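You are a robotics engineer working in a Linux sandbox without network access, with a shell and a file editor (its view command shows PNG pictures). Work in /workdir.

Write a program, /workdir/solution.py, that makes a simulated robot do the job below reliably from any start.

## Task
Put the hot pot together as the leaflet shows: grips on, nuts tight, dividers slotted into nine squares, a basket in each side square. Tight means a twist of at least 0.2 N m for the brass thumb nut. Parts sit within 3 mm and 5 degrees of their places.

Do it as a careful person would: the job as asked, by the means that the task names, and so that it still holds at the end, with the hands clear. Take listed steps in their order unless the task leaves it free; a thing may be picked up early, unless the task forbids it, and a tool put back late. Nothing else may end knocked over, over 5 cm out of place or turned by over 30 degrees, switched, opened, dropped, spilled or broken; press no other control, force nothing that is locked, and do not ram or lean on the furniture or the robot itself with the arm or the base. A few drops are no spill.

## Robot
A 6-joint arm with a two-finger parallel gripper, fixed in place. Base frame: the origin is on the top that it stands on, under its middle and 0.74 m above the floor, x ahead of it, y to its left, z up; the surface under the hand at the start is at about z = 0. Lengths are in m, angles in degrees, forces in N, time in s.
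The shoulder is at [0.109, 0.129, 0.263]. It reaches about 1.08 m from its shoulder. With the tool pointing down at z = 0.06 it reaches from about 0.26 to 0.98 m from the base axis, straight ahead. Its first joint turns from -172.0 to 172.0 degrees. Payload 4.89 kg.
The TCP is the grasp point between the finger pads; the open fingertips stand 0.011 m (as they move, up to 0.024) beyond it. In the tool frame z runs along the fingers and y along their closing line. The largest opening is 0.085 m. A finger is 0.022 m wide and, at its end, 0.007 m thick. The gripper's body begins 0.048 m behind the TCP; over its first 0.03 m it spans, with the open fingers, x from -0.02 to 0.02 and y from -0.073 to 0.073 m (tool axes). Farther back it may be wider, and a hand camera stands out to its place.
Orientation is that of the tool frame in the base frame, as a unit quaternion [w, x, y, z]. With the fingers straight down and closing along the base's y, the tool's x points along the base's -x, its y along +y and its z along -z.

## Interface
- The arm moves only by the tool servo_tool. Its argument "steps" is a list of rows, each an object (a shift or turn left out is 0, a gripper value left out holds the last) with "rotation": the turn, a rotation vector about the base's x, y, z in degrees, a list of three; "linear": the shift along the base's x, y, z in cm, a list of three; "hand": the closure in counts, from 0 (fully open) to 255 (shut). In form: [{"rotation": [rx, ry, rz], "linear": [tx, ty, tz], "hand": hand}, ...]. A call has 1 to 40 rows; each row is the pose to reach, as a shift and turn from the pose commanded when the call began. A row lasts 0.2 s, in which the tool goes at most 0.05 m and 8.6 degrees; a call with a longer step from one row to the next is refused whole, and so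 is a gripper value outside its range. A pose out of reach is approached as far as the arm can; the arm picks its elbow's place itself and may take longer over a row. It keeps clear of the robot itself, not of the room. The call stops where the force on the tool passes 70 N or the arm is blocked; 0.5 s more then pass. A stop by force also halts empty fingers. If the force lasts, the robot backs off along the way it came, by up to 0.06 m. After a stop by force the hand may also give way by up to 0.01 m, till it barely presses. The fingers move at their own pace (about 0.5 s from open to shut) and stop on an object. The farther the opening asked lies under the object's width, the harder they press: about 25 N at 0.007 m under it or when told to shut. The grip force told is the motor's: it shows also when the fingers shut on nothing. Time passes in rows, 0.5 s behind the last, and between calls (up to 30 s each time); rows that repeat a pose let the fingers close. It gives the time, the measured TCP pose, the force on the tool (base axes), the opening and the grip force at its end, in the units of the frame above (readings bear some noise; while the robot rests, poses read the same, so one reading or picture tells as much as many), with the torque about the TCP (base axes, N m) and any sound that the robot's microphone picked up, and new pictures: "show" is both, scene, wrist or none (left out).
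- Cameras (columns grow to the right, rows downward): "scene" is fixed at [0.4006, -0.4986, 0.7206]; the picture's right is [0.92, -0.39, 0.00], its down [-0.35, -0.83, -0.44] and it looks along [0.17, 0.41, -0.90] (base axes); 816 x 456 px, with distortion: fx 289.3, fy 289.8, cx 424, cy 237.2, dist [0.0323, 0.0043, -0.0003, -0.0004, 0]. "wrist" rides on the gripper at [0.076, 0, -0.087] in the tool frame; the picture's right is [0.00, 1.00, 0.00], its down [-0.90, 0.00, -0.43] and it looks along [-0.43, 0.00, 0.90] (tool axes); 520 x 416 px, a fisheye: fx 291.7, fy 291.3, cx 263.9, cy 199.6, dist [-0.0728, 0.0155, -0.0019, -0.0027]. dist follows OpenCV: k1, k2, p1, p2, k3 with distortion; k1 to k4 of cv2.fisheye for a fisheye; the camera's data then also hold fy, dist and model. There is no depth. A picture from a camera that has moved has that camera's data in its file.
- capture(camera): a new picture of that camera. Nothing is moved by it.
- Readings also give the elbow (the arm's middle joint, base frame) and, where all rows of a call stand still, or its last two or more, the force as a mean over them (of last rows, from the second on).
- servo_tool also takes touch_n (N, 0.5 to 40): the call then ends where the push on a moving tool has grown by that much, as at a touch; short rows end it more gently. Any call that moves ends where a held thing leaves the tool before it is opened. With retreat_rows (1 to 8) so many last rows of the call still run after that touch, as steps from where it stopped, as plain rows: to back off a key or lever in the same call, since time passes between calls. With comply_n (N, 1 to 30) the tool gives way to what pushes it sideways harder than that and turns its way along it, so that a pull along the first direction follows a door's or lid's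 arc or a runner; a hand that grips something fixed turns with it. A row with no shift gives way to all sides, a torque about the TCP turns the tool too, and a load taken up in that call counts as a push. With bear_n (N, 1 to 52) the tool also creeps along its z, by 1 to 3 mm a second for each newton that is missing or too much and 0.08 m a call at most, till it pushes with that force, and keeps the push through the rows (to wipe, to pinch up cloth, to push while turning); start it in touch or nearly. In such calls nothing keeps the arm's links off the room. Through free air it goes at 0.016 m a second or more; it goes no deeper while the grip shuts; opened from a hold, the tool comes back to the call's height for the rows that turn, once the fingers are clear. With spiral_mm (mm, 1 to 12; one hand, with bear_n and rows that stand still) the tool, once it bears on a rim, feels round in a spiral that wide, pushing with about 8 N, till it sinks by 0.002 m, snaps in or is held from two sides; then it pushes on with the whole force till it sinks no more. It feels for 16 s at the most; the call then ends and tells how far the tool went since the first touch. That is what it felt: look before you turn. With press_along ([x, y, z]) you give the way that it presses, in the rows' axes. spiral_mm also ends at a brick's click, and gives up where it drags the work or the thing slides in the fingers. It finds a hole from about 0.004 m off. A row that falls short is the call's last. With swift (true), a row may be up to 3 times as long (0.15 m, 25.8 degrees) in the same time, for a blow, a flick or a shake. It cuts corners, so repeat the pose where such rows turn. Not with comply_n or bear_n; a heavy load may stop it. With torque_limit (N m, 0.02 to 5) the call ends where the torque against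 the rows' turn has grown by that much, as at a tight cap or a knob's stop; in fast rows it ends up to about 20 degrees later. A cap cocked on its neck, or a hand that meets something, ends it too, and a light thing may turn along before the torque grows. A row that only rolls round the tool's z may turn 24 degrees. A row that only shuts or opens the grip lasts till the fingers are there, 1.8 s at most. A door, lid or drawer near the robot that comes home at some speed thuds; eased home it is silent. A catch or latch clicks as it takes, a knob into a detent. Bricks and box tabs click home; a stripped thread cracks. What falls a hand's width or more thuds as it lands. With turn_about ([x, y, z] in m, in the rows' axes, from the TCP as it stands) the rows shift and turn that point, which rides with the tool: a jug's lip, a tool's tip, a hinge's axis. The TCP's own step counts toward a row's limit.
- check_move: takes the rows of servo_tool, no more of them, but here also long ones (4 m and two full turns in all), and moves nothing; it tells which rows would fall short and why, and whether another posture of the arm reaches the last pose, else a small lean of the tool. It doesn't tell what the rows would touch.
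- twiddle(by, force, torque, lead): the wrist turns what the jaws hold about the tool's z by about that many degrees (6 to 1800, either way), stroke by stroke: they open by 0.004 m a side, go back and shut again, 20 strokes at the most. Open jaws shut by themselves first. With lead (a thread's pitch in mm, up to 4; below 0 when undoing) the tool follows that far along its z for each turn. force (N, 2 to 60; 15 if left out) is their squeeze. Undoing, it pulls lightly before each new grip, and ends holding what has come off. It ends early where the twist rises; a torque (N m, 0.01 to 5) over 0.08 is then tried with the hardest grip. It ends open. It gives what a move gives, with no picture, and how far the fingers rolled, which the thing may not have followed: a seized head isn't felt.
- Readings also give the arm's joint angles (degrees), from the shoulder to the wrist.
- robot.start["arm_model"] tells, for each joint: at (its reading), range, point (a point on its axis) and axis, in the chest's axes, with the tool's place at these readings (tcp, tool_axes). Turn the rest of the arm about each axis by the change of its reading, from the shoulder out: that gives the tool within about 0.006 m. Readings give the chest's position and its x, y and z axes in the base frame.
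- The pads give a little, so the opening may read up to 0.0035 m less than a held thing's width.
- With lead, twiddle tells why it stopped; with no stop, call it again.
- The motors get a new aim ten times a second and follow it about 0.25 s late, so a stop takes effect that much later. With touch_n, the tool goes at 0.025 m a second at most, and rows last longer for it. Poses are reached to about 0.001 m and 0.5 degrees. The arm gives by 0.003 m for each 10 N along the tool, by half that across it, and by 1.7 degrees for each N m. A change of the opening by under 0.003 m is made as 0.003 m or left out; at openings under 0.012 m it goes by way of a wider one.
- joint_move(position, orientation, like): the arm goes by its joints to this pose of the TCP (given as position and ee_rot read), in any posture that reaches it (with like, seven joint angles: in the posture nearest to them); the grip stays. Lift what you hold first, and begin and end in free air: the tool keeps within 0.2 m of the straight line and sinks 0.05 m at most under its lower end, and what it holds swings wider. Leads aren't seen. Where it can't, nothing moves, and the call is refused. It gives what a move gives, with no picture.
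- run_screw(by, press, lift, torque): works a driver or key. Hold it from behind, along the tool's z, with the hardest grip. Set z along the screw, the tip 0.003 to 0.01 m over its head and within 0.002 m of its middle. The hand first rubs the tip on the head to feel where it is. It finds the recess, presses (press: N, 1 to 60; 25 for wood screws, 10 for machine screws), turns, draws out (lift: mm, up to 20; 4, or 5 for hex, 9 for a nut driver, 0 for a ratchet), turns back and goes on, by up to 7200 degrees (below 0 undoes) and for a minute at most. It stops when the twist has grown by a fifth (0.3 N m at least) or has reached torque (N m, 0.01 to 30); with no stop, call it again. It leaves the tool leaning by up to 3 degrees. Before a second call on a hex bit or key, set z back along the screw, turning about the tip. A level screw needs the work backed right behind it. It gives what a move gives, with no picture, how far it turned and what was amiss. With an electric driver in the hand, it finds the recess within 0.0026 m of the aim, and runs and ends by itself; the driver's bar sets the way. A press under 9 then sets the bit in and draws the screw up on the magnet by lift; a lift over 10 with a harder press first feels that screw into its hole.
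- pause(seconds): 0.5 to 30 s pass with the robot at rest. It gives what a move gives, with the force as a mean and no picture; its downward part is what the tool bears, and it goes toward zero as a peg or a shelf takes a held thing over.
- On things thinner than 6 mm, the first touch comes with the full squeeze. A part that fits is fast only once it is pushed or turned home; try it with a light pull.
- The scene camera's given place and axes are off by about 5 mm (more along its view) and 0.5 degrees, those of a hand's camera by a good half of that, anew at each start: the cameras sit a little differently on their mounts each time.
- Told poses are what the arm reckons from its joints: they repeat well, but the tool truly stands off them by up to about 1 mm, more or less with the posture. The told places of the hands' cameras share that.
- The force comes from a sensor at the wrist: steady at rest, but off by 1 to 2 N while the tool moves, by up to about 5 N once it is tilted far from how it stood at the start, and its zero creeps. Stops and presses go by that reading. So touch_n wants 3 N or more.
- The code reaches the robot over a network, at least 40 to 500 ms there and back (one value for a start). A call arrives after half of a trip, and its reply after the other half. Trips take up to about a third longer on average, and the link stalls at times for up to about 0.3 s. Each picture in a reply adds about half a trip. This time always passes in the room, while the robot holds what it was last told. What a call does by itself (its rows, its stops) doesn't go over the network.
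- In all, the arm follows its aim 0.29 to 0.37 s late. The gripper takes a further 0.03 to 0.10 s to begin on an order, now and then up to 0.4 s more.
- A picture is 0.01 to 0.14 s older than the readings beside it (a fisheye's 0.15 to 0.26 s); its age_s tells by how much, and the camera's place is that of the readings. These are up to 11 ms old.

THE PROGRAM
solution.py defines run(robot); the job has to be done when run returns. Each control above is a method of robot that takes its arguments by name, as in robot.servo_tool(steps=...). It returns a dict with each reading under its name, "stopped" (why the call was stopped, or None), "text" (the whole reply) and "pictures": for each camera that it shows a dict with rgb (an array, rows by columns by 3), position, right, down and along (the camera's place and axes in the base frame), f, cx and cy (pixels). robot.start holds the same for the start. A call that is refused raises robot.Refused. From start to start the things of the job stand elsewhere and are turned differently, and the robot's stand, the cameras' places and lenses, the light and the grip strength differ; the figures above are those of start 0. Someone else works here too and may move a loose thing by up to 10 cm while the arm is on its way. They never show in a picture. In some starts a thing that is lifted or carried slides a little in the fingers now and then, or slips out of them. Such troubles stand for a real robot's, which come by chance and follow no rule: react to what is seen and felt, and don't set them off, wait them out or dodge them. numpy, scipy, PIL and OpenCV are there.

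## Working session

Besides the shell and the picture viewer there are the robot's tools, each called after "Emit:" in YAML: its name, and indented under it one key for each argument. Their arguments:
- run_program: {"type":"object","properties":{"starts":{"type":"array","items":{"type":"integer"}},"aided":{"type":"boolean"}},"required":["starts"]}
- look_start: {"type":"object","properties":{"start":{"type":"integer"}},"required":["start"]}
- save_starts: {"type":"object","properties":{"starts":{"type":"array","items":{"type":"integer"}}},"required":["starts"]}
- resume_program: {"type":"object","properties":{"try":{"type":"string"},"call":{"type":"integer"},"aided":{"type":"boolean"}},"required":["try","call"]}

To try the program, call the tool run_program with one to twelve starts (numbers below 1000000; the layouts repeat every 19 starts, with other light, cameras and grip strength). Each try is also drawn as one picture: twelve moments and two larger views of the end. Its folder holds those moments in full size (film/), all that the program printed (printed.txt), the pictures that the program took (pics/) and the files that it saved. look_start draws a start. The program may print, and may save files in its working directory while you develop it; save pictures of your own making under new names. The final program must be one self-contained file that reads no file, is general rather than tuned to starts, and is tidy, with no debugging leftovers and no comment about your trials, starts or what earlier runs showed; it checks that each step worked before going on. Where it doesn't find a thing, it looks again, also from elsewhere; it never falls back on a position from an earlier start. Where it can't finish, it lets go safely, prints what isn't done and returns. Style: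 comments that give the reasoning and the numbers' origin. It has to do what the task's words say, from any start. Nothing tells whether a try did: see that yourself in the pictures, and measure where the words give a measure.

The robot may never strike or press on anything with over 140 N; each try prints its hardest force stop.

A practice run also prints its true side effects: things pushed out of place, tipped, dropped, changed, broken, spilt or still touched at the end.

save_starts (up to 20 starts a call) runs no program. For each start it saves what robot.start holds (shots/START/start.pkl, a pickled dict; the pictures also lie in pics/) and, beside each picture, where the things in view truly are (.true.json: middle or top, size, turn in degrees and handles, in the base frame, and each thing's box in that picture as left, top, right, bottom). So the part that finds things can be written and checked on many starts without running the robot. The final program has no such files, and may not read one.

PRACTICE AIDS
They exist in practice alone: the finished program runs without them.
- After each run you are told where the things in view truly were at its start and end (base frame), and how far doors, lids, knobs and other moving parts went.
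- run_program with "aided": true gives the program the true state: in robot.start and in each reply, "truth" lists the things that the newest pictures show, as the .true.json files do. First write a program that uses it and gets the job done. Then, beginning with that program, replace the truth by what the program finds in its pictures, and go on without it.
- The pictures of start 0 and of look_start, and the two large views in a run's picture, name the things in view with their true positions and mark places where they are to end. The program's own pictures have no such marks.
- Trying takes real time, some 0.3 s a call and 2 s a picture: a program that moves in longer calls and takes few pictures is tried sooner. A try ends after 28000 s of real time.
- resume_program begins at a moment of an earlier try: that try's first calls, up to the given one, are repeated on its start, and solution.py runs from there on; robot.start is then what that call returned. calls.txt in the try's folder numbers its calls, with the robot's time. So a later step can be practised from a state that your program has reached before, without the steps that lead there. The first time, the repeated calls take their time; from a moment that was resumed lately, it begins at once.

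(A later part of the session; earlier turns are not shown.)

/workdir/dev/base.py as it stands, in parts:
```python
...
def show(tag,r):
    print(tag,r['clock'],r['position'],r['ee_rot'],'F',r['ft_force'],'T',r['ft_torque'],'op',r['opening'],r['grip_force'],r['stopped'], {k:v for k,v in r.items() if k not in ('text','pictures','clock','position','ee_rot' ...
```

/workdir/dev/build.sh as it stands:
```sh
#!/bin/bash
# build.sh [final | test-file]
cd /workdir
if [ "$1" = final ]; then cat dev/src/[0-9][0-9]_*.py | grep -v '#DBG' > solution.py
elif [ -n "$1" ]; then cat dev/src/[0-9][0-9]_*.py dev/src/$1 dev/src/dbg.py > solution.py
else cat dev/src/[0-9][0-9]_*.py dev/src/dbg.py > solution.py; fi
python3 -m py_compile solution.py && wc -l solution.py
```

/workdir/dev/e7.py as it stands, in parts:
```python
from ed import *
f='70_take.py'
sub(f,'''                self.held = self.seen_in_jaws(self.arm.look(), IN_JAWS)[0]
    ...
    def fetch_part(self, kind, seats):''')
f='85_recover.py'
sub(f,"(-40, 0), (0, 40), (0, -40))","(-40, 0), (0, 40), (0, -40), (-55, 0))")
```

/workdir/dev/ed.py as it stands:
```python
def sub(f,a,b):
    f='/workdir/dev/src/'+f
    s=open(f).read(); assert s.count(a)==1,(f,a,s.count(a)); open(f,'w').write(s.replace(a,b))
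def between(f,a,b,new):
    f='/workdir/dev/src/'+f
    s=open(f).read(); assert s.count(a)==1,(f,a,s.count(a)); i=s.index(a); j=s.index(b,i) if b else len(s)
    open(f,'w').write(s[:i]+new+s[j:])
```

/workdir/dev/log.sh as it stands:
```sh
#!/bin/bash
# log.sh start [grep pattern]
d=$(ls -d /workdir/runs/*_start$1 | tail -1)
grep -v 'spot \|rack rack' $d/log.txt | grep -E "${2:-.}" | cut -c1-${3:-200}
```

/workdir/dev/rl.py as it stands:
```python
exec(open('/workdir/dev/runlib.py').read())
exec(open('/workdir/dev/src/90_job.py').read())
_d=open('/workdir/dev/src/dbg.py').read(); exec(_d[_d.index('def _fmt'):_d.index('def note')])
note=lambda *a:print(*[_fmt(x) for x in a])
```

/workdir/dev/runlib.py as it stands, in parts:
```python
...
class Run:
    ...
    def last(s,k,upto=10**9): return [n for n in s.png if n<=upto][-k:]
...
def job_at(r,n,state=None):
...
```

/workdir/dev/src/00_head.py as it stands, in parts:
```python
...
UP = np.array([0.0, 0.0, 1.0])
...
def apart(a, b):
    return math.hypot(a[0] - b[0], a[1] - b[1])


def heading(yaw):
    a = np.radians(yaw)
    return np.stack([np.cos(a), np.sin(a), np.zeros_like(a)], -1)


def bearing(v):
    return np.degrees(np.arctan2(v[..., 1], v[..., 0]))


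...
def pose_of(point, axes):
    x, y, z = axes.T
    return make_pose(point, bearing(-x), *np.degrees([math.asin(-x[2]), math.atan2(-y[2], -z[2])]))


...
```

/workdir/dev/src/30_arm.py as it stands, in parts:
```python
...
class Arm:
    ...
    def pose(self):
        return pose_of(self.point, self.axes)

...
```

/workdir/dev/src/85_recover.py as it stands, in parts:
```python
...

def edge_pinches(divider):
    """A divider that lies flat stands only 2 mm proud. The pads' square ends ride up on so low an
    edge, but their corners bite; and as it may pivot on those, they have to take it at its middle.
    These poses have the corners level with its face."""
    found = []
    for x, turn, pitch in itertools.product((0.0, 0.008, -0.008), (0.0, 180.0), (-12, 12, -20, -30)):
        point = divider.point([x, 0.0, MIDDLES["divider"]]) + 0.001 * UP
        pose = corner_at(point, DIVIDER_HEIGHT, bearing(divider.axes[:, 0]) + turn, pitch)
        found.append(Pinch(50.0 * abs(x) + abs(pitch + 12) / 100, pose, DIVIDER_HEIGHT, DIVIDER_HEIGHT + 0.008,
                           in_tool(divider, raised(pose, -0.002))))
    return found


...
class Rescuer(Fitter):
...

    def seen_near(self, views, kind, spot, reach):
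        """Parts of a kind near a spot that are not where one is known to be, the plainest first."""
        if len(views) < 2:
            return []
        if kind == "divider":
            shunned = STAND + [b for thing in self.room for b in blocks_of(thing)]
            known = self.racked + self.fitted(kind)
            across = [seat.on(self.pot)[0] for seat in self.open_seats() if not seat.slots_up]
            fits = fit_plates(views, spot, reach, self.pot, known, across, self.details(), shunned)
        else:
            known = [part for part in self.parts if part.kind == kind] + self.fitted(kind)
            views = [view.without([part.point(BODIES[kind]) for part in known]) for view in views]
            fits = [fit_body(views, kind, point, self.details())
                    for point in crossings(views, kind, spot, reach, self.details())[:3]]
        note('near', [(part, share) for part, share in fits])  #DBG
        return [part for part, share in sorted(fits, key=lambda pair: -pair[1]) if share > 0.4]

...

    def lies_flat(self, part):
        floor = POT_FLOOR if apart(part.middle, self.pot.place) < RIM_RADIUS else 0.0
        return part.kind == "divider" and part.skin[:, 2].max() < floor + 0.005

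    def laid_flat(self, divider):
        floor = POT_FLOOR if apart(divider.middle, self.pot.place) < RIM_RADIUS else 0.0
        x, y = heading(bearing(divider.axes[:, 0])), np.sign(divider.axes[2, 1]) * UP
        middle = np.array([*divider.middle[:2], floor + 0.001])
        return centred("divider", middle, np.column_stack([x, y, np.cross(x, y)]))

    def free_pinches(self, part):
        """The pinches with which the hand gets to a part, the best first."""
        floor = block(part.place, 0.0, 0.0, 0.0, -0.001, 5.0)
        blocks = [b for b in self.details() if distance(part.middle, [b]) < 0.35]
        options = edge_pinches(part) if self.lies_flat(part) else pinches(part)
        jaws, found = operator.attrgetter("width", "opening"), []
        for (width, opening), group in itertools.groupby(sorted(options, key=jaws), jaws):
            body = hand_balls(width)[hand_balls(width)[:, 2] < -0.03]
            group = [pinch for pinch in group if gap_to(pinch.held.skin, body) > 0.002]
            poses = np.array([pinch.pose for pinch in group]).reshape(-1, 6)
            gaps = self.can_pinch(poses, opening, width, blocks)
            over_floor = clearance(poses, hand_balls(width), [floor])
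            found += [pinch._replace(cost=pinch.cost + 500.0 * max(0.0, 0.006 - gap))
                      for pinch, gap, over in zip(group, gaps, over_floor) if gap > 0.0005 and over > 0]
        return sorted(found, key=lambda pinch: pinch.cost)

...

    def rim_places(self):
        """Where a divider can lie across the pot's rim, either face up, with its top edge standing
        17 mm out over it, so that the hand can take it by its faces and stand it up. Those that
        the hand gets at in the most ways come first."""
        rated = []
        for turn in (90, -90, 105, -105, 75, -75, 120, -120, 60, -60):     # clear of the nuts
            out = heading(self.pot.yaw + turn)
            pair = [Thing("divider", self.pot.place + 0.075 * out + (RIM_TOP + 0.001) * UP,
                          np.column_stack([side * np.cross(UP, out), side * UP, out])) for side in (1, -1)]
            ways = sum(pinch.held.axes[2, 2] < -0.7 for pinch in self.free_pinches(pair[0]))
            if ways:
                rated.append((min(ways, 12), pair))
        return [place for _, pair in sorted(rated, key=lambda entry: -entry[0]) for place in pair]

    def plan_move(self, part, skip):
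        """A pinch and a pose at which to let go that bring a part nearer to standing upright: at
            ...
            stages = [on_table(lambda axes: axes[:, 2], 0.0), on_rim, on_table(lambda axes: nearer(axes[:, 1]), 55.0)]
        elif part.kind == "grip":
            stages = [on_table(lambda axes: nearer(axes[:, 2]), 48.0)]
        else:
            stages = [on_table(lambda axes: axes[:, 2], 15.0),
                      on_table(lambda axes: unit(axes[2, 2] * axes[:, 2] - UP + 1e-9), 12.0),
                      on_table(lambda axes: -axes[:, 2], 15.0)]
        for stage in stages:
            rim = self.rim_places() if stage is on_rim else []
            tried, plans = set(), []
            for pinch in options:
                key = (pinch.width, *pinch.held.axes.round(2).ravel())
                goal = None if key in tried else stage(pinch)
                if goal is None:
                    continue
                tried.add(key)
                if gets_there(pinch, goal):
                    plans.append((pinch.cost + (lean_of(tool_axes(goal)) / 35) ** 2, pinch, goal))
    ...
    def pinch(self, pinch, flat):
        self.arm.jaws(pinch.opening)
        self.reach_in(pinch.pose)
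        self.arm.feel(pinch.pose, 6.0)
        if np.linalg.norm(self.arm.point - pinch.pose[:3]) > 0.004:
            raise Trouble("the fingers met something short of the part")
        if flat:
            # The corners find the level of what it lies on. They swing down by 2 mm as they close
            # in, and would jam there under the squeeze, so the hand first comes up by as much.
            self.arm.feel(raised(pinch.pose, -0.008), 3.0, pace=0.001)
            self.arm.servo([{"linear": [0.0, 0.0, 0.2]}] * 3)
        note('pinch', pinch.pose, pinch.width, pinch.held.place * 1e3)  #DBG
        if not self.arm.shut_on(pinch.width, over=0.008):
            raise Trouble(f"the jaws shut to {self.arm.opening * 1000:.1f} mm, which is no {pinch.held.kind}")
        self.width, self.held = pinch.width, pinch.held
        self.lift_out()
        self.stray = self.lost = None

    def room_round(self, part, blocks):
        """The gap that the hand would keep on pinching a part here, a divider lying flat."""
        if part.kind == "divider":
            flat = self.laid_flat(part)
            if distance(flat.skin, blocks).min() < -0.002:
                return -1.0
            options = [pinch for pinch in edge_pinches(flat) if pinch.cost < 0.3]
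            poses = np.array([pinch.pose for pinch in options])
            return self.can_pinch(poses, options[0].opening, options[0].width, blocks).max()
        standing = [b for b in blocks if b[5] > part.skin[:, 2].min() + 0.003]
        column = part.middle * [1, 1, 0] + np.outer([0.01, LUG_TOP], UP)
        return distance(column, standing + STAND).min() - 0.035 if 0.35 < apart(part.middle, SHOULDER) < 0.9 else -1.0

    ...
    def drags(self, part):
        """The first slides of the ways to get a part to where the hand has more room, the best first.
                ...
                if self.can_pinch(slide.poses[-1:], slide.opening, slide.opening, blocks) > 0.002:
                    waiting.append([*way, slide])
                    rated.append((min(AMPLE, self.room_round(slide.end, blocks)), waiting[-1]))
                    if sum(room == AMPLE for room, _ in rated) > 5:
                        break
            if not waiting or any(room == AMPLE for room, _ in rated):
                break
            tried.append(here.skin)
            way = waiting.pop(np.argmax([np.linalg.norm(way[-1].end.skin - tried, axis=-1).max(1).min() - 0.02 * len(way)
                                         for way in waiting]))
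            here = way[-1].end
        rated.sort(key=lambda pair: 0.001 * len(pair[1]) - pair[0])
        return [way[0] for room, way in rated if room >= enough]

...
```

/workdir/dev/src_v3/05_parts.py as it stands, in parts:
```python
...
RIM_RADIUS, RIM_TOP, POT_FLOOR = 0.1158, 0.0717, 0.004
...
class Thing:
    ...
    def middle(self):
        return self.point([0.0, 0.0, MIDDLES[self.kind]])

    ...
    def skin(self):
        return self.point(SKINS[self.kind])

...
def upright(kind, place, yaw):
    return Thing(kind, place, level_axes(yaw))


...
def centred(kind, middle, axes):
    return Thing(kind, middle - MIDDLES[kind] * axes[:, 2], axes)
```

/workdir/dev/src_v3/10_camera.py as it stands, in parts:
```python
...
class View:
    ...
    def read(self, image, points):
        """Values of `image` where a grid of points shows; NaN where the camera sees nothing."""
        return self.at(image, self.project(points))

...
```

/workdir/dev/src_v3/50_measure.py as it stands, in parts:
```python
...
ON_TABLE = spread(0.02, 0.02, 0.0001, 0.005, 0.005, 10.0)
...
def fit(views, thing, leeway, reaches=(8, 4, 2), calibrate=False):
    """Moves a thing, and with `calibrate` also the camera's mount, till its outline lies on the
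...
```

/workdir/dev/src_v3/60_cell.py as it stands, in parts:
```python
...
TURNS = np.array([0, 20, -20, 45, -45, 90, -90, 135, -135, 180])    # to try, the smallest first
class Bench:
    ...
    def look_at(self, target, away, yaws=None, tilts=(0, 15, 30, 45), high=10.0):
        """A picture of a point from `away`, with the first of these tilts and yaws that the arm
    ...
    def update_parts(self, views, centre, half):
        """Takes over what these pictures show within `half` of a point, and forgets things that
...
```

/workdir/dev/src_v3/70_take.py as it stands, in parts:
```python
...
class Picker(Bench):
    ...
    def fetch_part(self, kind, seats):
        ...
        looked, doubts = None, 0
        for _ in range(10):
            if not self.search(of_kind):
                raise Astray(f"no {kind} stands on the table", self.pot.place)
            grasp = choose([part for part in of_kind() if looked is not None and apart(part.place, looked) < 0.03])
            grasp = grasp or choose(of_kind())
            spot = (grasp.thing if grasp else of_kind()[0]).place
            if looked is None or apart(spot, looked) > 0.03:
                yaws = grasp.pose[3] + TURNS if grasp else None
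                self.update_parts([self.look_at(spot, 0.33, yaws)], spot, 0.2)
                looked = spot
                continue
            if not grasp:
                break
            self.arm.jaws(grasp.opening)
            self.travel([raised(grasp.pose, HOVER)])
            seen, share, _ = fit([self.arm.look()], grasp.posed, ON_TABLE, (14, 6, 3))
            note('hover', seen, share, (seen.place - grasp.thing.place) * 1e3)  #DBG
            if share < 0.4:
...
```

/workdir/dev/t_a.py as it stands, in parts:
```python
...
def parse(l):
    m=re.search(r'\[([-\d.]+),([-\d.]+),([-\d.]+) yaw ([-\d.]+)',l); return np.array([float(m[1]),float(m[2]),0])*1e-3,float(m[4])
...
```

```bash
cd /workdir/dev; cat > /tmp/e.py <<'EOF'
from ed import sub, between
f='85_recover.py'
sub(f,"""        note('near', [(part, share) for part, share in fits])  #DBG
""","""        if kind == "grip":
            fits = [self.levelled(views, part, share) for part, share in fits if part]
        note('near', [(part, share) for part, share in fits])  #DBG
""")
sub(f,"""    def seen_near(self, views, kind, spot, reach):""","""    def floor_under(self, part):
        return POT_FLOOR if apart(part.middle, self.pot.place) < RIM_RADIUS else 0.0

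    def levelled(self, views, grip, share):
        \"\"\"The pot's wall mirrors a grip's colour, but not its sharp outline. That counts instead if it
        fits a grip that lies level, as it then does by 0.7 or more.\"\"\"
        level = upright("grip", [*grip.middle[:2], self.floor_under(grip)], bearing(grip.axes[:, 0]))
        level, sharp, _ = fit(views, level, ON_TABLE, (14, 6, 3))
        return (level, sharp) if sharp > 0.6 else (grip, share)

    def seen_near(self, views, kind, spot, reach):""")
between(f,"    def lies_flat(self, part):","    def free_pinches","""    def lies_flat(self, part):
        return part.kind == "divider" and part.skin[:, 2].max() < self.floor_under(part) + 0.005

""")
sub(f,"""def edge_pinches(divider):""","""def laid_flat(divider, height):
    x, y = heading(bearing(divider.axes[:, 0])), math.copysign(1.0, divider.axes[2, 1]) * UP
    return centred("divider", np.array([*divider.middle[:2], height + 0.001]), np.column_stack([x, y, np.cross(x, y)]))


def edge_pinches(divider):""")
sub(f,"flat = self.laid_flat(part)","flat = laid_flat(part, self.floor_under(part))")
sub(f,"""        if flat:
            part = self.laid_flat(part)
""","""        if flat:
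            part = laid_flat(part, self.floor_under(part))
        elif kind == "divider" and np.abs(part.skin[:, 2] - RIM_TOP - 0.001).max() < 0.003:
            part = laid_flat(part, RIM_TOP)
""")
sub(f,"""            rim = self.rim_places() if stage is on_rim else []
""","""            rim = self.rim_places(part) if stage is on_rim else []
""")
sub(f,"""    def rim_places(self):
        \"\"\"Where a divider can lie""","""    def rim_places(self, divider):
        \"\"\"Where else a divider can lie""")
sub(f,"""            if ways:
                rated""","""            if ways and np.linalg.norm(pair[0].middle - divider.middle) > 0.012:
                rated""")
f='70_take.py'
sub(f,"""                yaws = grasp.pose[3] + TURNS if grasp else None
                self.update_parts([self.look_at(spot, 0.33, yaws)], spot, 0.2)
""","""                try:
                    view = self.look_at(spot, 0.33, grasp.pose[3] + TURNS if grasp else None)
                except NoWay:      # such as something of the same colour beyond the table
                    break
                self.update_parts([view], spot, 0.2)
""")
EOF
PYTHONPATH=. python3 /tmp/e.py; ./build.sh t13.py; sed -n '/def rim_places/,/^    def plan_move/p' src/85_recover.py | head -8; cat > /tmp/a.py <<'EOF'
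exec(open('rl.py').read())
r=Run('069_start4')
for n in (410,474,570):
    j,part=job_at(r,n); print(np.abs(part.skin[:, 2] - RIM_TOP - 0.001).max()); p=laid_flat(part,RIM_TOP); print(j.plan_move(p,0) is not None)
r=Run('069_start47')
for n in (80,122,723):
    j,part=job_at(r,n); views=[r.view(k) for k in r.last(4,n)]
    j.stray=None; p=j.stray=j.seen_near(views,'grip',part.middle,0.02)[0]; pl=j.plan_move(p,0); print(n,pl and pl[0].pose, len(j.drags(p)))
EOF
python3 /tmp/a.py | cut -c1-200
```

```text
2823 solution.py
    def rim_places(self, divider):
        """Where else a divider can lie across the pot's rim, either face up, with its top edge standing
        17 mm out over it, so that the hand can take it by its faces and stand it up. Those that
        the hand gets at in the most ways come first."""
        rated = []
        for turn in (90, -90, 105, -105, 75, -75, 120, -120, 60, -60):     # clear of the nuts
            out = heading(self.pot.yaw + turn)
            pair = [Thing("divider", self.pot.place + 0.075 * out + (RIM_TOP + 0.001) * UP,
0.0031091806023251364
stage 0 209 3
True
0.002895969122361438
stage 0 212 3
True
0.002739765054088349
stage 0 209 3
True
body grip[528.6,-232.7,12.1 yaw -5.42 tilt 11.4,-1.2] 11.55 4 ((309 12) (349 119) (325 19) (326 19))
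body grip[526.2,-251.9,100.3 yaw 8.89 tilt -52.8,9.3] 69.4 3 ((323 48) (345 88) (273 69) (286 68))
near ((grip[525.9,-231.8,3.7 yaw -4.23 tilt 0.0,0.0] 0.8184) (grip[526.2,-251.9,100.3 yaw 8.89 tilt -52.8,9.3] 0.2083))
80 None 10
body grip[534.8,-232.8,11.0 yaw -2.32 tilt 10.1,-0.0] 10.2 4 ((289 10) (330 123) (302 20) (301 20))
near ((grip[532.4,-233.5,3.7 yaw -3.37 tilt 0.0,0.0] 0.7871))
122 None 8
body grip[538.2,-233.1,19.4 yaw -0.54 tilt 21.8,-0.4] 22.38 4 ((300 22) (324 116) (300 22) (298 22))
near ((grip[535.3,-234.1,3.7 yaw -1.63 tilt -0.0,0.0] 0.7676))
723 None 8
```

```bash
cd /workdir/dev; sed -i 's/RIM_TOP - 0.001).max() < 0.003:/RIM_TOP - 0.001).max() < 0.0045:/' src/85_recover.py; ./build.sh t13.py
```

```text
2823 solution.py
```

Emit:
run_program:
  starts: [47,4,2,11]

```text
start 47: the program ran to its end; ended at 1535 s after 595 calls; force stops 0; side effects: pot nut on the floor; picture: runs/070_start47/film.png
truly, at the start (base frame, m): hot pot middle [0.532, -0.15, 0.042], turned -40.0 degrees; divider middle [0.316, 0.155, 0.039], turned 43.0 degrees; divider middle [0.344, 0.126, 0.039], turned 43.0 degrees; divider middle [0.371, 0.097, 0.039], turned 43.0 degrees; divider middle [0.399, 0.068, 0.039], turned 43.0 degrees; dipping basket middle [0.74, -0.397, 0.055], turned -170.0 degrees; dipping basket middle [0.671, -0.476, 0.055], turned -138.0 degrees; dipping basket middle [0.974, -0.349, 0.055], turned 170.0 degrees; dipping basket middle [0.816, -0.457, 0.055], turned 142.0 degrees; wooden grip middle [0.408, -0.305, 0.007], turned -92.0 degrees; wooden grip middle [0.651, -0.333, 0.007], turned 131.0 degrees; brass thumb nut middle [0.752, -0.231, 0.007], turned 129.0 degrees; brass thumb nut middle [0.938, -0.476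, 0.007], turned -110.0 degrees; leaflet middle [0.744, 0.002, 0.133], turned -46.0 degrees; divider rack middle [0.357, 0.112, 0.014], turned -47.0 degrees
truly, at the end (base frame, m): hot pot middle [0.531, -0.149, 0.042], turned -40.0 degrees; divider middle [0.508, -0.177, 0.033], turned -40.0 degrees; divider middle [0.344, 0.126, 0.039], turned 43.0 degrees; divider middle [0.371, 0.097, 0.039], turned 43.0 degrees; divider middle [0.399, 0.068, 0.039], turned 43.0 degrees; dipping basket middle [0.74, -0.397, 0.055], turned -170.0 degrees; dipping basket middle [0.671, -0.476, 0.055], turned -138.0 degrees; dipping basket middle [0.974, -0.349, 0.055], turned 170.0 degrees; dipping basket middle [0.816, -0.457, 0.055], turned 142.0 degrees; wooden grip middle [0.42, -0.055, 0.065], turned -39.0 degrees; wooden grip middle [0.643, -0.244, 0.065], turned 140.0 degrees; brass thumb nut middle [0.42, -0.054, 0.085], turned -102.0 degrees; leaflet middle [0.744, 0.002, 0.133], turned -46.0 degrees; divider rack middle [0.357, 0.112, 0.014], turned -47.0 degrees
Setback: injected
Setback: injected
Setback: the jaws shut to 0.0 mm, which is no nut
Setback: it slipped out of the fingers
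Setback: the nut is nowhere to be seen
Setback: injected

start 4: the program ran to its end; ended at 1072 s after 448 calls; force stops 0; side effects: none; picture: runs/070_start4/film.png
truly, at the start (base frame, m): 
truly, at the end (base frame, m): hot pot middle [0.312, -0.496, 0.042], turned -90.0 degrees; divider middle [0.395, -0.114, 0.039], turned -3.0 degrees; divider middle [0.277, -0.497, 0.033], turned -90.0 degrees; divider middle [0.392, -0.194, 0.039], turned -3.0 degrees; divider middle [0.39, -0.234, 0.039], turned -3.0 degrees; dipping basket middle [0.094, -0.665, 0.055], turned -100.0 degrees; dipping basket middle [0.536, -0.742, 0.055], turned -148.0 degrees; dipping basket middle [0.318, -0.971, 0.055], turned 177.0 degrees; dipping basket middle [0.489, -0.946, 0.055], turned -46.0 degrees; wooden grip middle [0.313, -0.35, 0.065], turned 90.0 degrees; wooden grip middle [0.311, -0.642, 0.065], turned 90.0 degrees; brass thumb nut middle [0.186, -0.914, 0.007], turned 99.0 degrees; brass thumb nut middle [0.313, -0.35, 0.085], turned -47.0 degrees; leaflet middle [0.618, -0.405, 0.133], turned -91.0 degrees; divider rack middle [0.393, -0.174, 0.014], turned -93.0 degrees
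Setback: injected
Setback: injected
Setback: injected

start 2: the program ran to its end; ended at 1157 s after 491 calls; force stops 0; side effects: none; picture: runs/070_start2/film.png
truly, at the start (base frame, m): hot pot middle [0.506, -0.242, 0.042], turned 139.0 degrees; divider middle [0.414, 0.172, 0.039], turned 9.0 degrees; divider middle [0.42, 0.133, 0.039], turned 9.0 degrees; divider middle [0.426, 0.093, 0.039], turned 9.0 degrees; divider middle [0.433, 0.054, 0.039], turned 9.0 degrees; dipping basket middle [0.929, -0.562, 0.055], turned 63.0 degrees; dipping basket middle [0.742, -0.217, 0.055], turned 68.0 degrees; dipping basket middle [1.034, -0.293, 0.055], turned 139.0 degrees; dipping basket middle [0.709, -0.469, 0.055], turned -64.0 degrees; wooden grip middle [0.924, -0.305, 0.007], turned -98.0 degrees; wooden grip middle [0.71, -0.337, 0.007], turned 121.0 degrees; brass thumb nut middle [0.799, -0.408, 0.007], turned -180.0 degrees; brass thumb nut middle [0.819, -0.478, 0.007], turned 134.0 degrees; divider rack middle [0.423, 0.113, 0.014], turned -81.0 degrees
truly, at the end (base frame, m): hot pot middle [0.506, -0.242, 0.042], turned 139.0 degrees; divider middle [0.483, -0.269, 0.033], turned 139.0 degrees; divider middle [0.42, 0.133, 0.039], turned 9.0 degrees; divider middle [0.426, 0.094, 0.039], turned 9.0 degrees; divider middle [0.432, 0.054, 0.039], turned 9.0 degrees; dipping basket middle [0.929, -0.562, 0.055], turned 63.0 degrees; dipping basket middle [0.742, -0.217, 0.055], turned 68.0 degrees; dipping basket middle [1.034, -0.293, 0.055], turned 139.0 degrees; dipping basket middle [0.709, -0.469, 0.055], turned -64.0 degrees; wooden grip middle [0.395, -0.146, 0.065], turned -41.0 degrees; wooden grip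 middle [0.617, -0.337, 0.065], turned -41.0 degrees; brass thumb nut middle [0.575, -0.032, 0.007], turned 96.0 degrees; brass thumb nut middle [0.395, -0.146, 0.085], turned 139.0 degrees; divider rack middle [0.423, 0.113, 0.014], turned -81.0 degrees; leaflet middle [0.871, -0.036, 0.133], turned -45.0 degrees
Setback: the jaws shut to 0.0 mm, which is no grip
Setback: injected
Setback: injected
Setback: injected

start 11: the program ran to its end; ended at 1923 s after 798 calls; force stops 0; side effects: none; picture: runs/070_start11/film.png
truly, at the start (base frame, m): hot pot middle [0.561, -0.169, 0.042], turned 59.0 degrees; divider middle [0.328, 0.05, 0.039], turned 53.0 degrees; divider middle [0.36, 0.026, 0.039], turned 53.0 degrees; divider middle [0.392, 0.002, 0.039], turned 53.0 degrees; divider middle [0.424, -0.022, 0.039], turned 53.0 degrees; dipping basket middle [0.718, -0.611, 0.055], turned -124.0 degrees; dipping basket middle [0.793, -0.442, 0.055], turned 141.0 degrees; dipping basket middle [0.81, -0.301, 0.055], turned -34.0 degrees; dipping basket middle [0.588, -0.446, 0.055], turned -49.0 degrees; wooden grip middle [0.981, -0.302, 0.007], turned -32.0 degrees; wooden grip middle [0.871, -0.363, 0.007], turned 175.0 degrees; brass thumb nut middle [0.866, -0.465, 0.007], turned 89.0 degrees; brass thumb nut middle [0.648, -0.347, 0.007], turned 48.0 degrees
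truly, at the end (base frame, m): hot pot middle [0.561, -0.169, 0.042], turned 59.0 degrees; divider middle [0.531, -0.15, 0.033], turned 59.0 degrees; divider middle [0.36, 0.026, 0.039], turned 53.0 degrees; divider middle [0.392, 0.002, 0.039], turned 53.0 degrees; divider middle [0.424, -0.022, 0.039], turned 53.0 degrees; dipping basket middle [0.718, -0.611, 0.055], turned -124.0 degrees; dipping basket middle [0.793, -0.442, 0.055], turned 141.0 degrees; dipping basket middle [0.81, -0.301, 0.055], turned -34.0 degrees; dipping basket middle [0.588, -0.446, 0.055], turned -49.0 degrees; wooden grip middle [0.486, -0.294, 0.065], turned 58.0 degrees; wooden grip middle [0.637, -0.043, 0.065], turned 59.0 degrees; brass thumb nut middle [0.866, -0.465, 0.007], turned 89.0 degrees; brass thumb nut middle [0.637, -0.044, 0.085], turned 120.0 degrees; leaflet middle [0.82, -0.005, 0.133], turned -46.0 degrees; divider rack middle [0.376, 0.014, 0.014], turned -37.0 degrees
Setback: injected
Setback: injected
Setback: injected
Setback: it slipped out of the fingers
Setback: it slipped out of the fingers
Setback: it slipped out of the fingers
Setback: it slipped out of the fingers
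Setback: it slipped out of the fingers
```

```bash
cd /workdir/dev; for s in 47 11 2; do echo "--- $s"; ./log.sh $s 'INJECT|TROUBLE|located|dragged|stage|limit|pinch|SOUND|set down' 160; done
```

```text
--- 47
[52 130.5] INJECTED 0 0.3409
[52 130.5] TROUBLE injected 
[76 195.4] located grip[523.8,-231.9,3.6 yaw -185.78 tilt -0.0,-0.0] 0.0001828
[81 218.5] dragged [ 3.02 29.85  0.    0.  ] to [ 0.5268 -0.202   0.0106] 174.2 (-0.6 -6.5 9.9)
[96 253.5] located grip[527.1,-197.9,3.7 yaw -5.49 tilt -0.0,0.0] 0.0001127
[96 253.5] stage 0 12 6
[104 272.5] pinch [ 0.53 -0.2   0.02 84.51  0.   -0.  ] 0.08 [-0.   0.  17.1]
[113 295.2] set down [ 0.48 -0.38  0.02 60.26 -0.37  0.18] 0.8989
[129 336.7] located grip[482.3,-379.7,-0.3 yaw -209.59 tilt 0.0,-0.0] 3.979e-05
[211 518.4] INJECTED 2 0.3411
[211 518.4] TROUBLE injected 
[234 576.9] located nut[497.5,-235.4,3.6 yaw 60.00 tilt -0.0,-0.2] 0.2202
[234 576.9] stage 0 9 6
[242 598.1] pinch [   0.5    -0.22    0.03 -105.05   15.08   -0.21] 0.025 [-4.67 -0.   30.34]
[251 621.2] set down [  0.41  -0.35   0.03 -40.05  15.45  -0.25] 0.1068
[268 663.4] located nut[422.9,-361.1,-0.8 yaw -225.00 tilt -0.0,-0.0] 3.52e-06
[287 704.5] TROUBLE the jaws shut to 0.0 mm, which is no nut 
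[311 770.2] located nut[362.0,-415.7,-0.5 yaw -0.00 tilt -0.0,0.0] 7.092e-06
[330 812.1] TROUBLE it slipped out of the fingers 
[333 818.6]   SOUND (heard: thud, thud)
[460 1193.2] TROUBLE the nut is nowhere to be seen 
[520 1348.5]   SOUND (heard: thud)
[521 1349.9] INJECTED 3 0.3128
[521 1349.9] TROUBLE injected 
[543 1408.9] located divider[401.8,-28.0,0.4 yaw -122.52 tilt 0.2,-11.3] 11.34
[543 1408.9] stage 0 482 6
[552 1435.7] pinch [   0.44    0.01    0.07 -122.48    0.22   11.34] 0.002 [-50.     0.    68.02]
[562 1462.0] set down [ 0.32 -0.42  0.07 20.15  0.23  0.04] -0.3168
--- 11
[47 105.6] INJECTED 0 0.2802
[47 105.6] TROUBLE injected 
[71 167.5] located grip[479.0,-181.5,3.4 yaw -261.93 tilt 0.0,-0.0] 0.0001827
[87 214.1] dragged [39.71 -4.83  0.    0.  ] to [ 0.5187 -0.1863  0.0104] 98.07 (-1.6 1.2 12.6)
[103 253.2] located grip[519.7,-185.5,3.5 yaw -260.83 tilt 0.0,0.0] 0.0002116
[103 253.2] stage 0 11 5
[112 276.9] pinch [   0.52   -0.19    0.02 -170.83    0.      0.  ] 0.08 [-0.   0.  17.1]
[122 302.6] set down [  0.39  -0.4    0.02 -20.04  -0.23   0.04] -0.3011
[138 342.6] located grip[390.9,-399.8,-0.5 yaw 70.07 tilt 0.0,0.0] 0.000198
[230 542.4] INJECTED 2 0.2604
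[230 542.4] TROUBLE injected 
[253 598.6] located nut[513.4,-90.4,3.4 yaw -0.00 tilt 0.0,-0.0] 3.078e-06
[253 598.6] stage 0 9 6
[261 618.9] pinch [  0.52  -0.1    0.03 -60.   -15.    -0.  ] 0.025 [-2.33 -0.   30.34]
[270 642.2] set down [  0.55   0.2    0.03  39.92 -14.7    0.41] -0.805
[287 683.6] located nut[550.6,200.9,-0.7 yaw -0.00 tilt -0.0,0.0] 6.668e-06
[337 787.9]   SOUND (heard: thud)
[338 789.3] INJECTED 3 0.2598
[338 789.3] TROUBLE injected 
[360 847.9] located divider[476.5,-56.5,-0.0 yaw -131.28 tilt -0.2,-22.3] 22.88
[360 847.9] stage 0 106 6
[369 873.4] pinch [  0.54  -0.02   0.06  50.75 -14.68  -8.14] 0.002 [54.16  0.   84.36]
[379 899.0] set down [  0.44   0.25   0.07 -99.85 -15.48   0.19] -1.671
[390 915.5] TROUBLE it slipped out of the fingers 
[411 971.0] located divider[445.7,323.1,1.2 yaw 61.53 tilt 0.1,-57.3] 89.76
[411 971.0] stage 1 24 6
[421 997.4] pinch [  0.42   0.32   0.02  80.14 -12.     0.  ] 0.058 [-10.79 -29.    17.84]
[430 1020.4] set down [  0.46  -0.17   0.09  88.72 -11.7   -0.19] -0.2958
[447 1058.9] located divider[485.3,-166.8,73.6 yaw -104.84 tilt -0.5,-57.2] 92.24
[447 1058.9] stage 0 212 2
[455 1080.1] pinch [  0.42  -0.22   0.08 -78.02  -7.44 -60.85] 0.002 [34.84  0.   79.19]
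[466 1107.2] set down [  0.46   0.37   0.07  80.46 -15.43  -0.26] 2.229
[478 1125.6]   SOUND (heard: thud)
[478 1125.6] TROUBLE it slipped out of the fingers 
[500 1185.6] located divider[453.2,326.5,1.5 yaw -119.16 tilt 0.1,57.3] 90.3
[500 1185.6] stage 1 22 6
[510 1215.0] pinch [  0.48   0.31   0.02  75.42 -12.     0.  ] 0.058 [-10.79  29.    17.84]
[520 1242.3] set down [  0.46  -0.16   0.09 -90.98 -11.78   0.02] 0.004233
[537 1280.9] located divider[485.0,-166.4,73.6 yaw 75.16 tilt 0.6,57.2] 92.39
[537 1280.9] stage 0 202 2
[546 1304.9] pinch [  0.42  -0.22   0.08 -78.26  -7.44 -60.85] 0.002 [34.84  0.   79.19]
[550 1318.3]   SOUND (heard: thud)
[550 1318.3] TROUBLE it slipped out of the fingers 
[573 1376.5] located divider[444.2,322.3,1.3 yaw -95.30 tilt 0.0,57.3] 89.92
[573 1376.5] stage 1 24 6
[584 1408.0] pinch [   0.42    0.34    0.02 -119.46  -12.      0.  ] 0.058 [-10.79  29.    17.84]
[593 1430.9] set down [  0.46  -0.16   0.09 -91.47 -12.18  -0.01] -0.09577
[610 1469.4] located divider[485.0,-167.2,73.4 yaw -103.99 tilt -0.5,-57.3] 92.22
[610 1469.4] stage 0 192 2
[619 1493.3] pinch [  0.42  -0.22   0.08 -78.4   -7.44 -60.85] 0.002 [34.84  0.   79.19]
[629 1516.9] set down [   0.42    0.27    0.07 -119.97  -15.41    0.26] 2.129
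[640 1533.8]   SOUND (heard: thud)
[640 1533.8] TROUBLE it slipped out of the fingers 
[661 1590.0] located divider[448.2,322.2,-1.6 yaw -120.33 tilt 1.1,0.5] 1.156
[661 1590.0] stage 0 1004 6
[670 1615.3] pinch [   0.45    0.32    0.07 -120.34    1.05   -0.48] 0.002 [ 0.    0.   68.02]
[680 1641.7] set down [ 0.45  0.32  0.07 59.75  0.06 -0.1 ] -1.817
[692 1661.3]   SOUND (heard: thud)
[692 1661.3] TROUBLE it slipped out of the fingers 
[714 1719.9] located divider[518.6,245.1,1.7 yaw 42.28 tilt -0.1,-57.3] 90.58
[714 1719.9] stage 1 22 6
[724 1745.8] pinch [   0.55    0.23    0.02 -124.61  -12.      0.  ] 0.058 [-10.79 -29.    17.84]
[734 1773.6] set down [  0.46  -0.17   0.09  88.2  -11.86   0.02] -0.2958
[751 1812.1] located divider[484.7,-167.4,73.1 yaw 73.16 tilt 0.6,57.3] 92.14
[751 1812.1] stage 0 188 2
[758 1831.7] pinch [  0.42  -0.22   0.08 -78.6   -7.44 -60.85] 0.002 [34.84  0.   79.19]
[766 1854.3] set down [  0.46   0.37   0.07  79.83 -15.25   0.13] 2.929
--- 2
[45 101.8] TROUBLE the jaws shut to 0.0 mm, which is no grip 
[68 158.0] located grip[782.5,-377.6,-0.4 yaw 35.82 tilt 0.0,0.0] 6.077e-05
[94 226.3] INJECTED 0 0.4004
[94 226.3] TROUBLE injected 
[118 287.4] located grip[503.3,-324.0,3.5 yaw -2.62 tilt -0.0,0.0] 0.0001953
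[123 309.2] dragged [12.11 38.12  0.    0.  ] to [ 0.5154 -0.2858  0.0105] -2.62 (-0.8 -6.7 10.2)
[138 341.8] located grip[514.6,-284.6,3.6 yaw -3.27 tilt -0.0,0.0] 8.677e-05
[138 341.8] stage 0 11 5
[147 365.0] pinch [  0.51  -0.28   0.02 -93.27  -0.     0.  ] 0.08 [ 0.   0.  17.1]
[157 391.1] set down [ 0.46 -0.47  0.02 80.02 -0.01 -0.16] 0.09886
[173 430.0] located grip[456.9,-470.4,-0.5 yaw -189.85 tilt -0.0,-0.0] 5.742e-05
[251 587.9] INJECTED 2 0.4004
[251 587.9] TROUBLE injected 
[274 642.6] located nut[519.5,-150.0,4.0 yaw -270.00 tilt 0.5,0.3] 0.5884
[274 642.6] stage 0 6 6
[282 663.1] pinch [ 0.52 -0.16  0.03 89.84 30.52 -0.32] 0.025 [ 4.5  -0.   29.44]
[291 685.4] set down [ 0.57 -0.03  0.03  0.03 29.91 -0.35] -0.5429
[308 725.5] located nut[575.4,-31.9,-0.7 yaw 75.00 tilt -0.0,0.0] 4.183e-06
[357 827.9]   SOUND (heard: thud)
[358 829.1] INJECTED 3 0.3639
[358 829.1] TROUBLE injected 
[380 887.6] located divider[481.2,-28.2,1.6 yaw -146.00 tilt 0.1,57.3] 89.71
[390 925.5] dragged [  3.99 -29.73   0.     0.  ] to [ 0.474  -0.0312  0.001 ] -157.4 (0.5 2.7 10.8)
[406 962.8] located divider[490.8,-52.6,2.0 yaw 62.34 tilt -0.0,57.3] 90.04
[406 962.8] stage 1 24 7
[416 988.2] pinch [  0.47  -0.03   0.02  22.82 -12.     0.  ] 0.058 [-10.79 -29.    17.84]
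[426 1016.4] set down [  0.44  -0.33   0.09 139.15 -11.84   0.12] -1.096
[442 1047.8] located divider[456.8,-298.3,71.6 yaw -216.54 tilt -0.0,57.3] 90.36
[442 1047.8] stage 0 274 6
[450 1068.5] pinch [  0.41  -0.35   0.08 -40.62   0.   -60.  ] 0.002 [ 0.    0.   71.02]
[459 1090.9] set down [ 0.48 -0.53  0.07 39.73  0.1   0.4 ] 1.783
```

```bash
cd /workdir/dev; cat > /tmp/a.py <<'EOF'
exec(open('rl.py').read())
r=Run('070_start11')
def P(r):
    w,x,y,z=r['ee_rot']; return pose_of(np.array(r['position']),Rotation.from_quat([x,y,z,w]).as_matrix())
for n0 in (390,478,550,640,692):
    for n in (n0-2,n0-1,n0):
        c=r.by[n]; print(n,len(c[2].get('steps',[])),np.round(c[2]['steps'][-1].get('linear',0),1),P(c[3]).round(3),c[3]['opening'],c[3]['grip_force'],c[3]['ft_force'],(c[3]['stopped'] or '')[:90])
r.show([r.last(1,388)[0],*r.last(2,411),r.last(1,477)[0],r.last(1,500)[0],r.last(1,661)[0]],3)
EOF
python3 /tmp/a.py
```

```text
388 3 0 [  0.449   0.317   0.057 -99.71  -25.178  -0.076] 0.002 21.4 [-1.6, -0.9, 1.4] 
389 2 0 [  0.449   0.317   0.057 -99.71  -25.178  -0.076] 0.002 21.1 [-1.9, -1.4, 1.2] 
390 6 [ 0.  0. 11.] [  0.449   0.317   0.161 -99.689 -25.106  -0.171] 0.0 21.5 [-1.9, -0.9, 1.0] stopped in row 5: the held thing left the tool; the commanded pose is now the measured one
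476 2 0 [  0.452   0.326   0.057  80.289 -25.05    0.33 ] 0.002 21.0 [1.9, 0.3, 1.2] 
477 6 [ 0.  0. 11.] [  0.452   0.326   0.167  80.537 -25.237  -0.042] 0.002 21.0 [1.9, 0.2, -0.7] 
478 17 [ 11.3 -48.8   5.7] [  0.498   0.267   0.225  77.187 -21.402   0.025] 0.0 21.8 [1.8, 0.6, 0.9] stopped in row 5: the held thing left the tool; the commanded pose is now the measured one
548 12 [-0.6  1.   1.6] [  0.412  -0.208   0.098 -78.3    -7.175 -61.208] 0.0039 22.9 [0.4, -1.4, 6.0] 
549 16 [0.  0.  7.1] [  0.412  -0.208   0.168 -78.32   -7.214 -60.846] 0.002 21.1 [-0.6, -0.2, 0.4] 
550 21 [ 1.2 48.3 -5. ] [   0.424    0.274    0.118 -119.75   -14.931    0.101] 0.0 20.3 [-1.4, -1.0, 1.9] stopped in row 21: the held thing left the tool; the commanded pose is now the measured on
638 3 0 [   0.448    0.318    0.057 -120.124  -25.428    0.161] 0.002 21.3 [-1.9, -1.2, 1.5] 
639 2 0 [   0.448    0.318    0.057 -120.148  -25.484    0.268] 0.002 21.1 [-1.7, -1.4, 3.3] 
640 6 [ 0.  0. 11.] [   0.448    0.318    0.167 -120.124  -25.428    0.161] 0.0 21.5 [-1.8, -1.3, 1.4] stopped in row 6: the held thing left the tool; the commanded pose is now the measured one
690 2 0 [  0.453   0.326   0.057  59.849 -25.198   0.022] 0.002 21.3 [2.4, -0.7, 4.3] 
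691 6 [ 0.  0. 11.] [  0.452   0.326   0.166  59.849 -25.198   0.022] 0.002 21.3 [2.7, 0.0, -0.5] 
692 17 [ 11.3 -48.7   5.8] [  0.549   0.168   0.225  59.104 -16.066  -0.118] 0.0 22.2 [1.9, -0.6, 1.3] stopped in row 7: the held thing left the tool; the commanded pose is now the measured one
```

View /workdir/v/a.png

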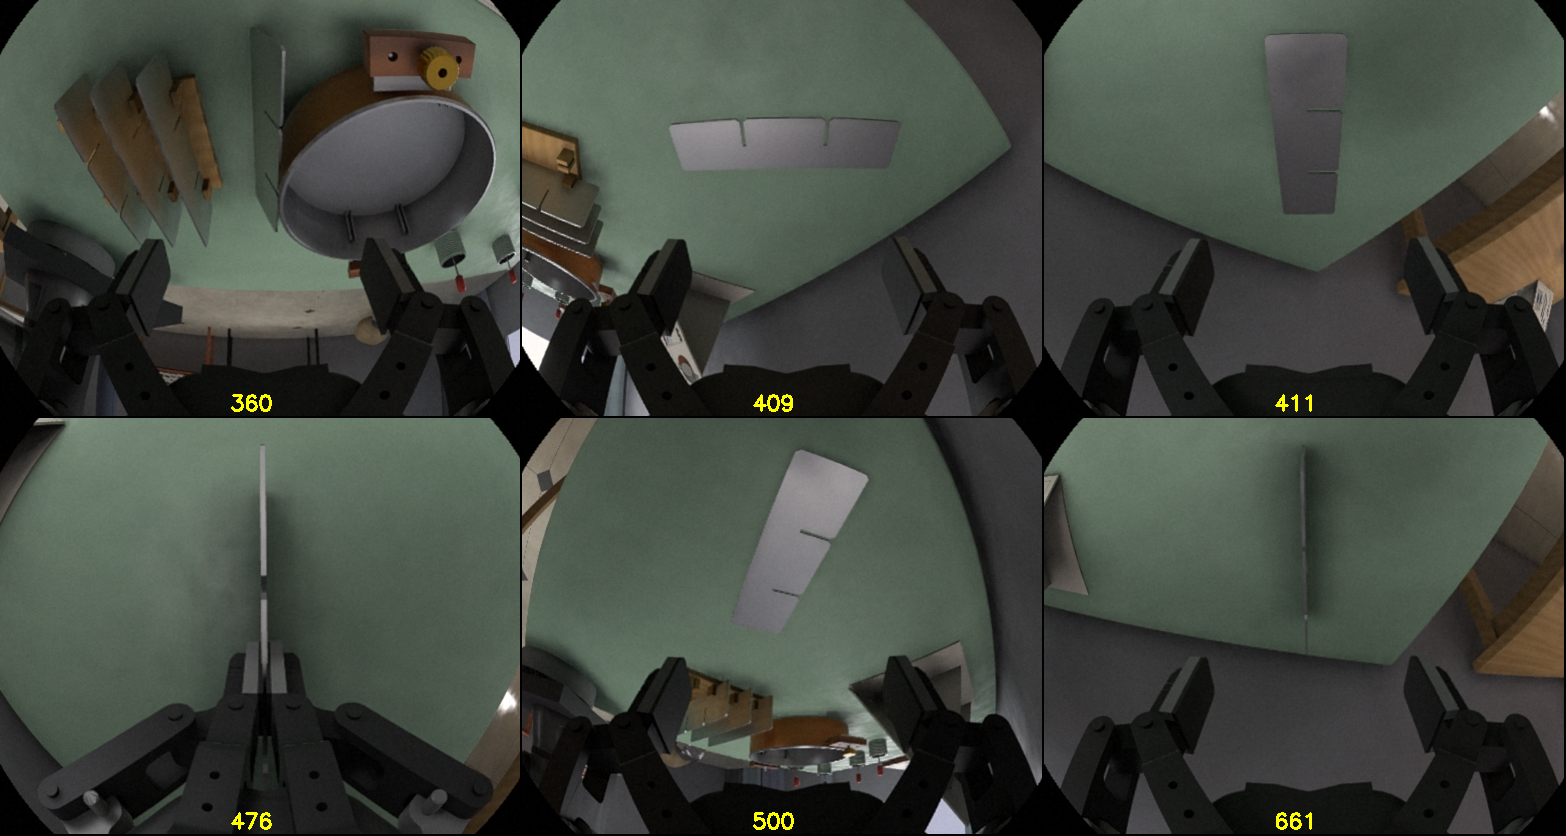

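```bash
cd /workdir/dev; rm -rf src_v4; cp -r src src_v4; ./build.sh final; cd ..; awk 'length>120{print FILENAME": "FNR": "length}' solution.py; python3 -m pyflakes solution.py 2>&1 | head; python3 - <<'EOF'
import ast,re,collections
s=open('/workdir/solution.py').read(); t=ast.parse(s)
names=collections.Counter(re.findall(r'[A-Za-z_]\w*',s))
defs=set()
for n in ast.walk(t):
    if isinstance(n,(ast.FunctionDef,ast.ClassDef)): defs.add(n.name)
    if isinstance(n,ast.Attribute) and isinstance(n.ctx,ast.Store): defs.add(n.attr)
    if isinstance(n,ast.Name) and isinstance(n.ctx,ast.Store): defs.add(n.id)
    if isinstance(n,ast.Import): defs|={a.asname or a.name for a in n.names}
print('once:',[d for d in defs if names[d]<2])
for f in ast.walk(t):
    if isinstance(f,ast.FunctionDef):
        st={n.id for n in ast.walk(f) if isinstance(n,ast.Name) and isinstance(n.ctx,ast.Store)}|{a.arg for a in f.args.args}
        ld={n.id for n in ast.walk(f) if isinstance(n,ast.Name) and isinstance(n.ctx,ast.Load)}
        u=st-ld-{'_','self'}
        if u: print(f.name,u)
EOF
grep -n -i -E "note\(|debug|trial|truth|open\(|pickle|earlier run|start [0-9]" solution.py
```

```text
2687 solution.py
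solution.py: 2435: 121
python3.13: No module named pyflakes
once: ['run']
```

```bash
cd /workdir/dev; cat > /tmp/e.py <<'EOF'
from ed import sub
sub('85_recover.py',"""            way = waiting.pop(np.argmax([np.linalg.norm(way[-1].end.skin - tried, axis=-1).max(1).min() - 0.02 * len(way)
                                         for way in waiting]))
""","""            novelty = [np.linalg.norm(way[-1].end.skin - tried, axis=-1).max(1).min() - 0.02 * len(way)
                       for way in waiting]
            way = waiting.pop(np.argmax(novelty))
""")
sub('85_recover.py',"""        \"\"\"Where else a divider can lie across the pot's rim, either face up, with its top edge standing
        17 mm out over it, so that the hand can take it by its faces and stand it up. Those that
        the hand gets at in the most ways come first.\"\"\"""","""        \"\"\"Where else a divider can lie across the pot's rim, either face up, with its top edge
        standing 17 mm out over it, so that the hand can take it by its faces and stand it up. Those
        that the hand gets at in the most ways come first.\"\"\"""")
EOF
PYTHONPATH=. python3 /tmp/e.py; rm -rf src_v4; cp -r src src_v4; ./build.sh final; awk 'length>120' ../solution.py; md5sum ../solution.py; cp ../solution.py final_v4.py
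```

```text
2688 solution.py
7e5af44ce0c277d1dfd95b79d87889e5  ../solution.py
```

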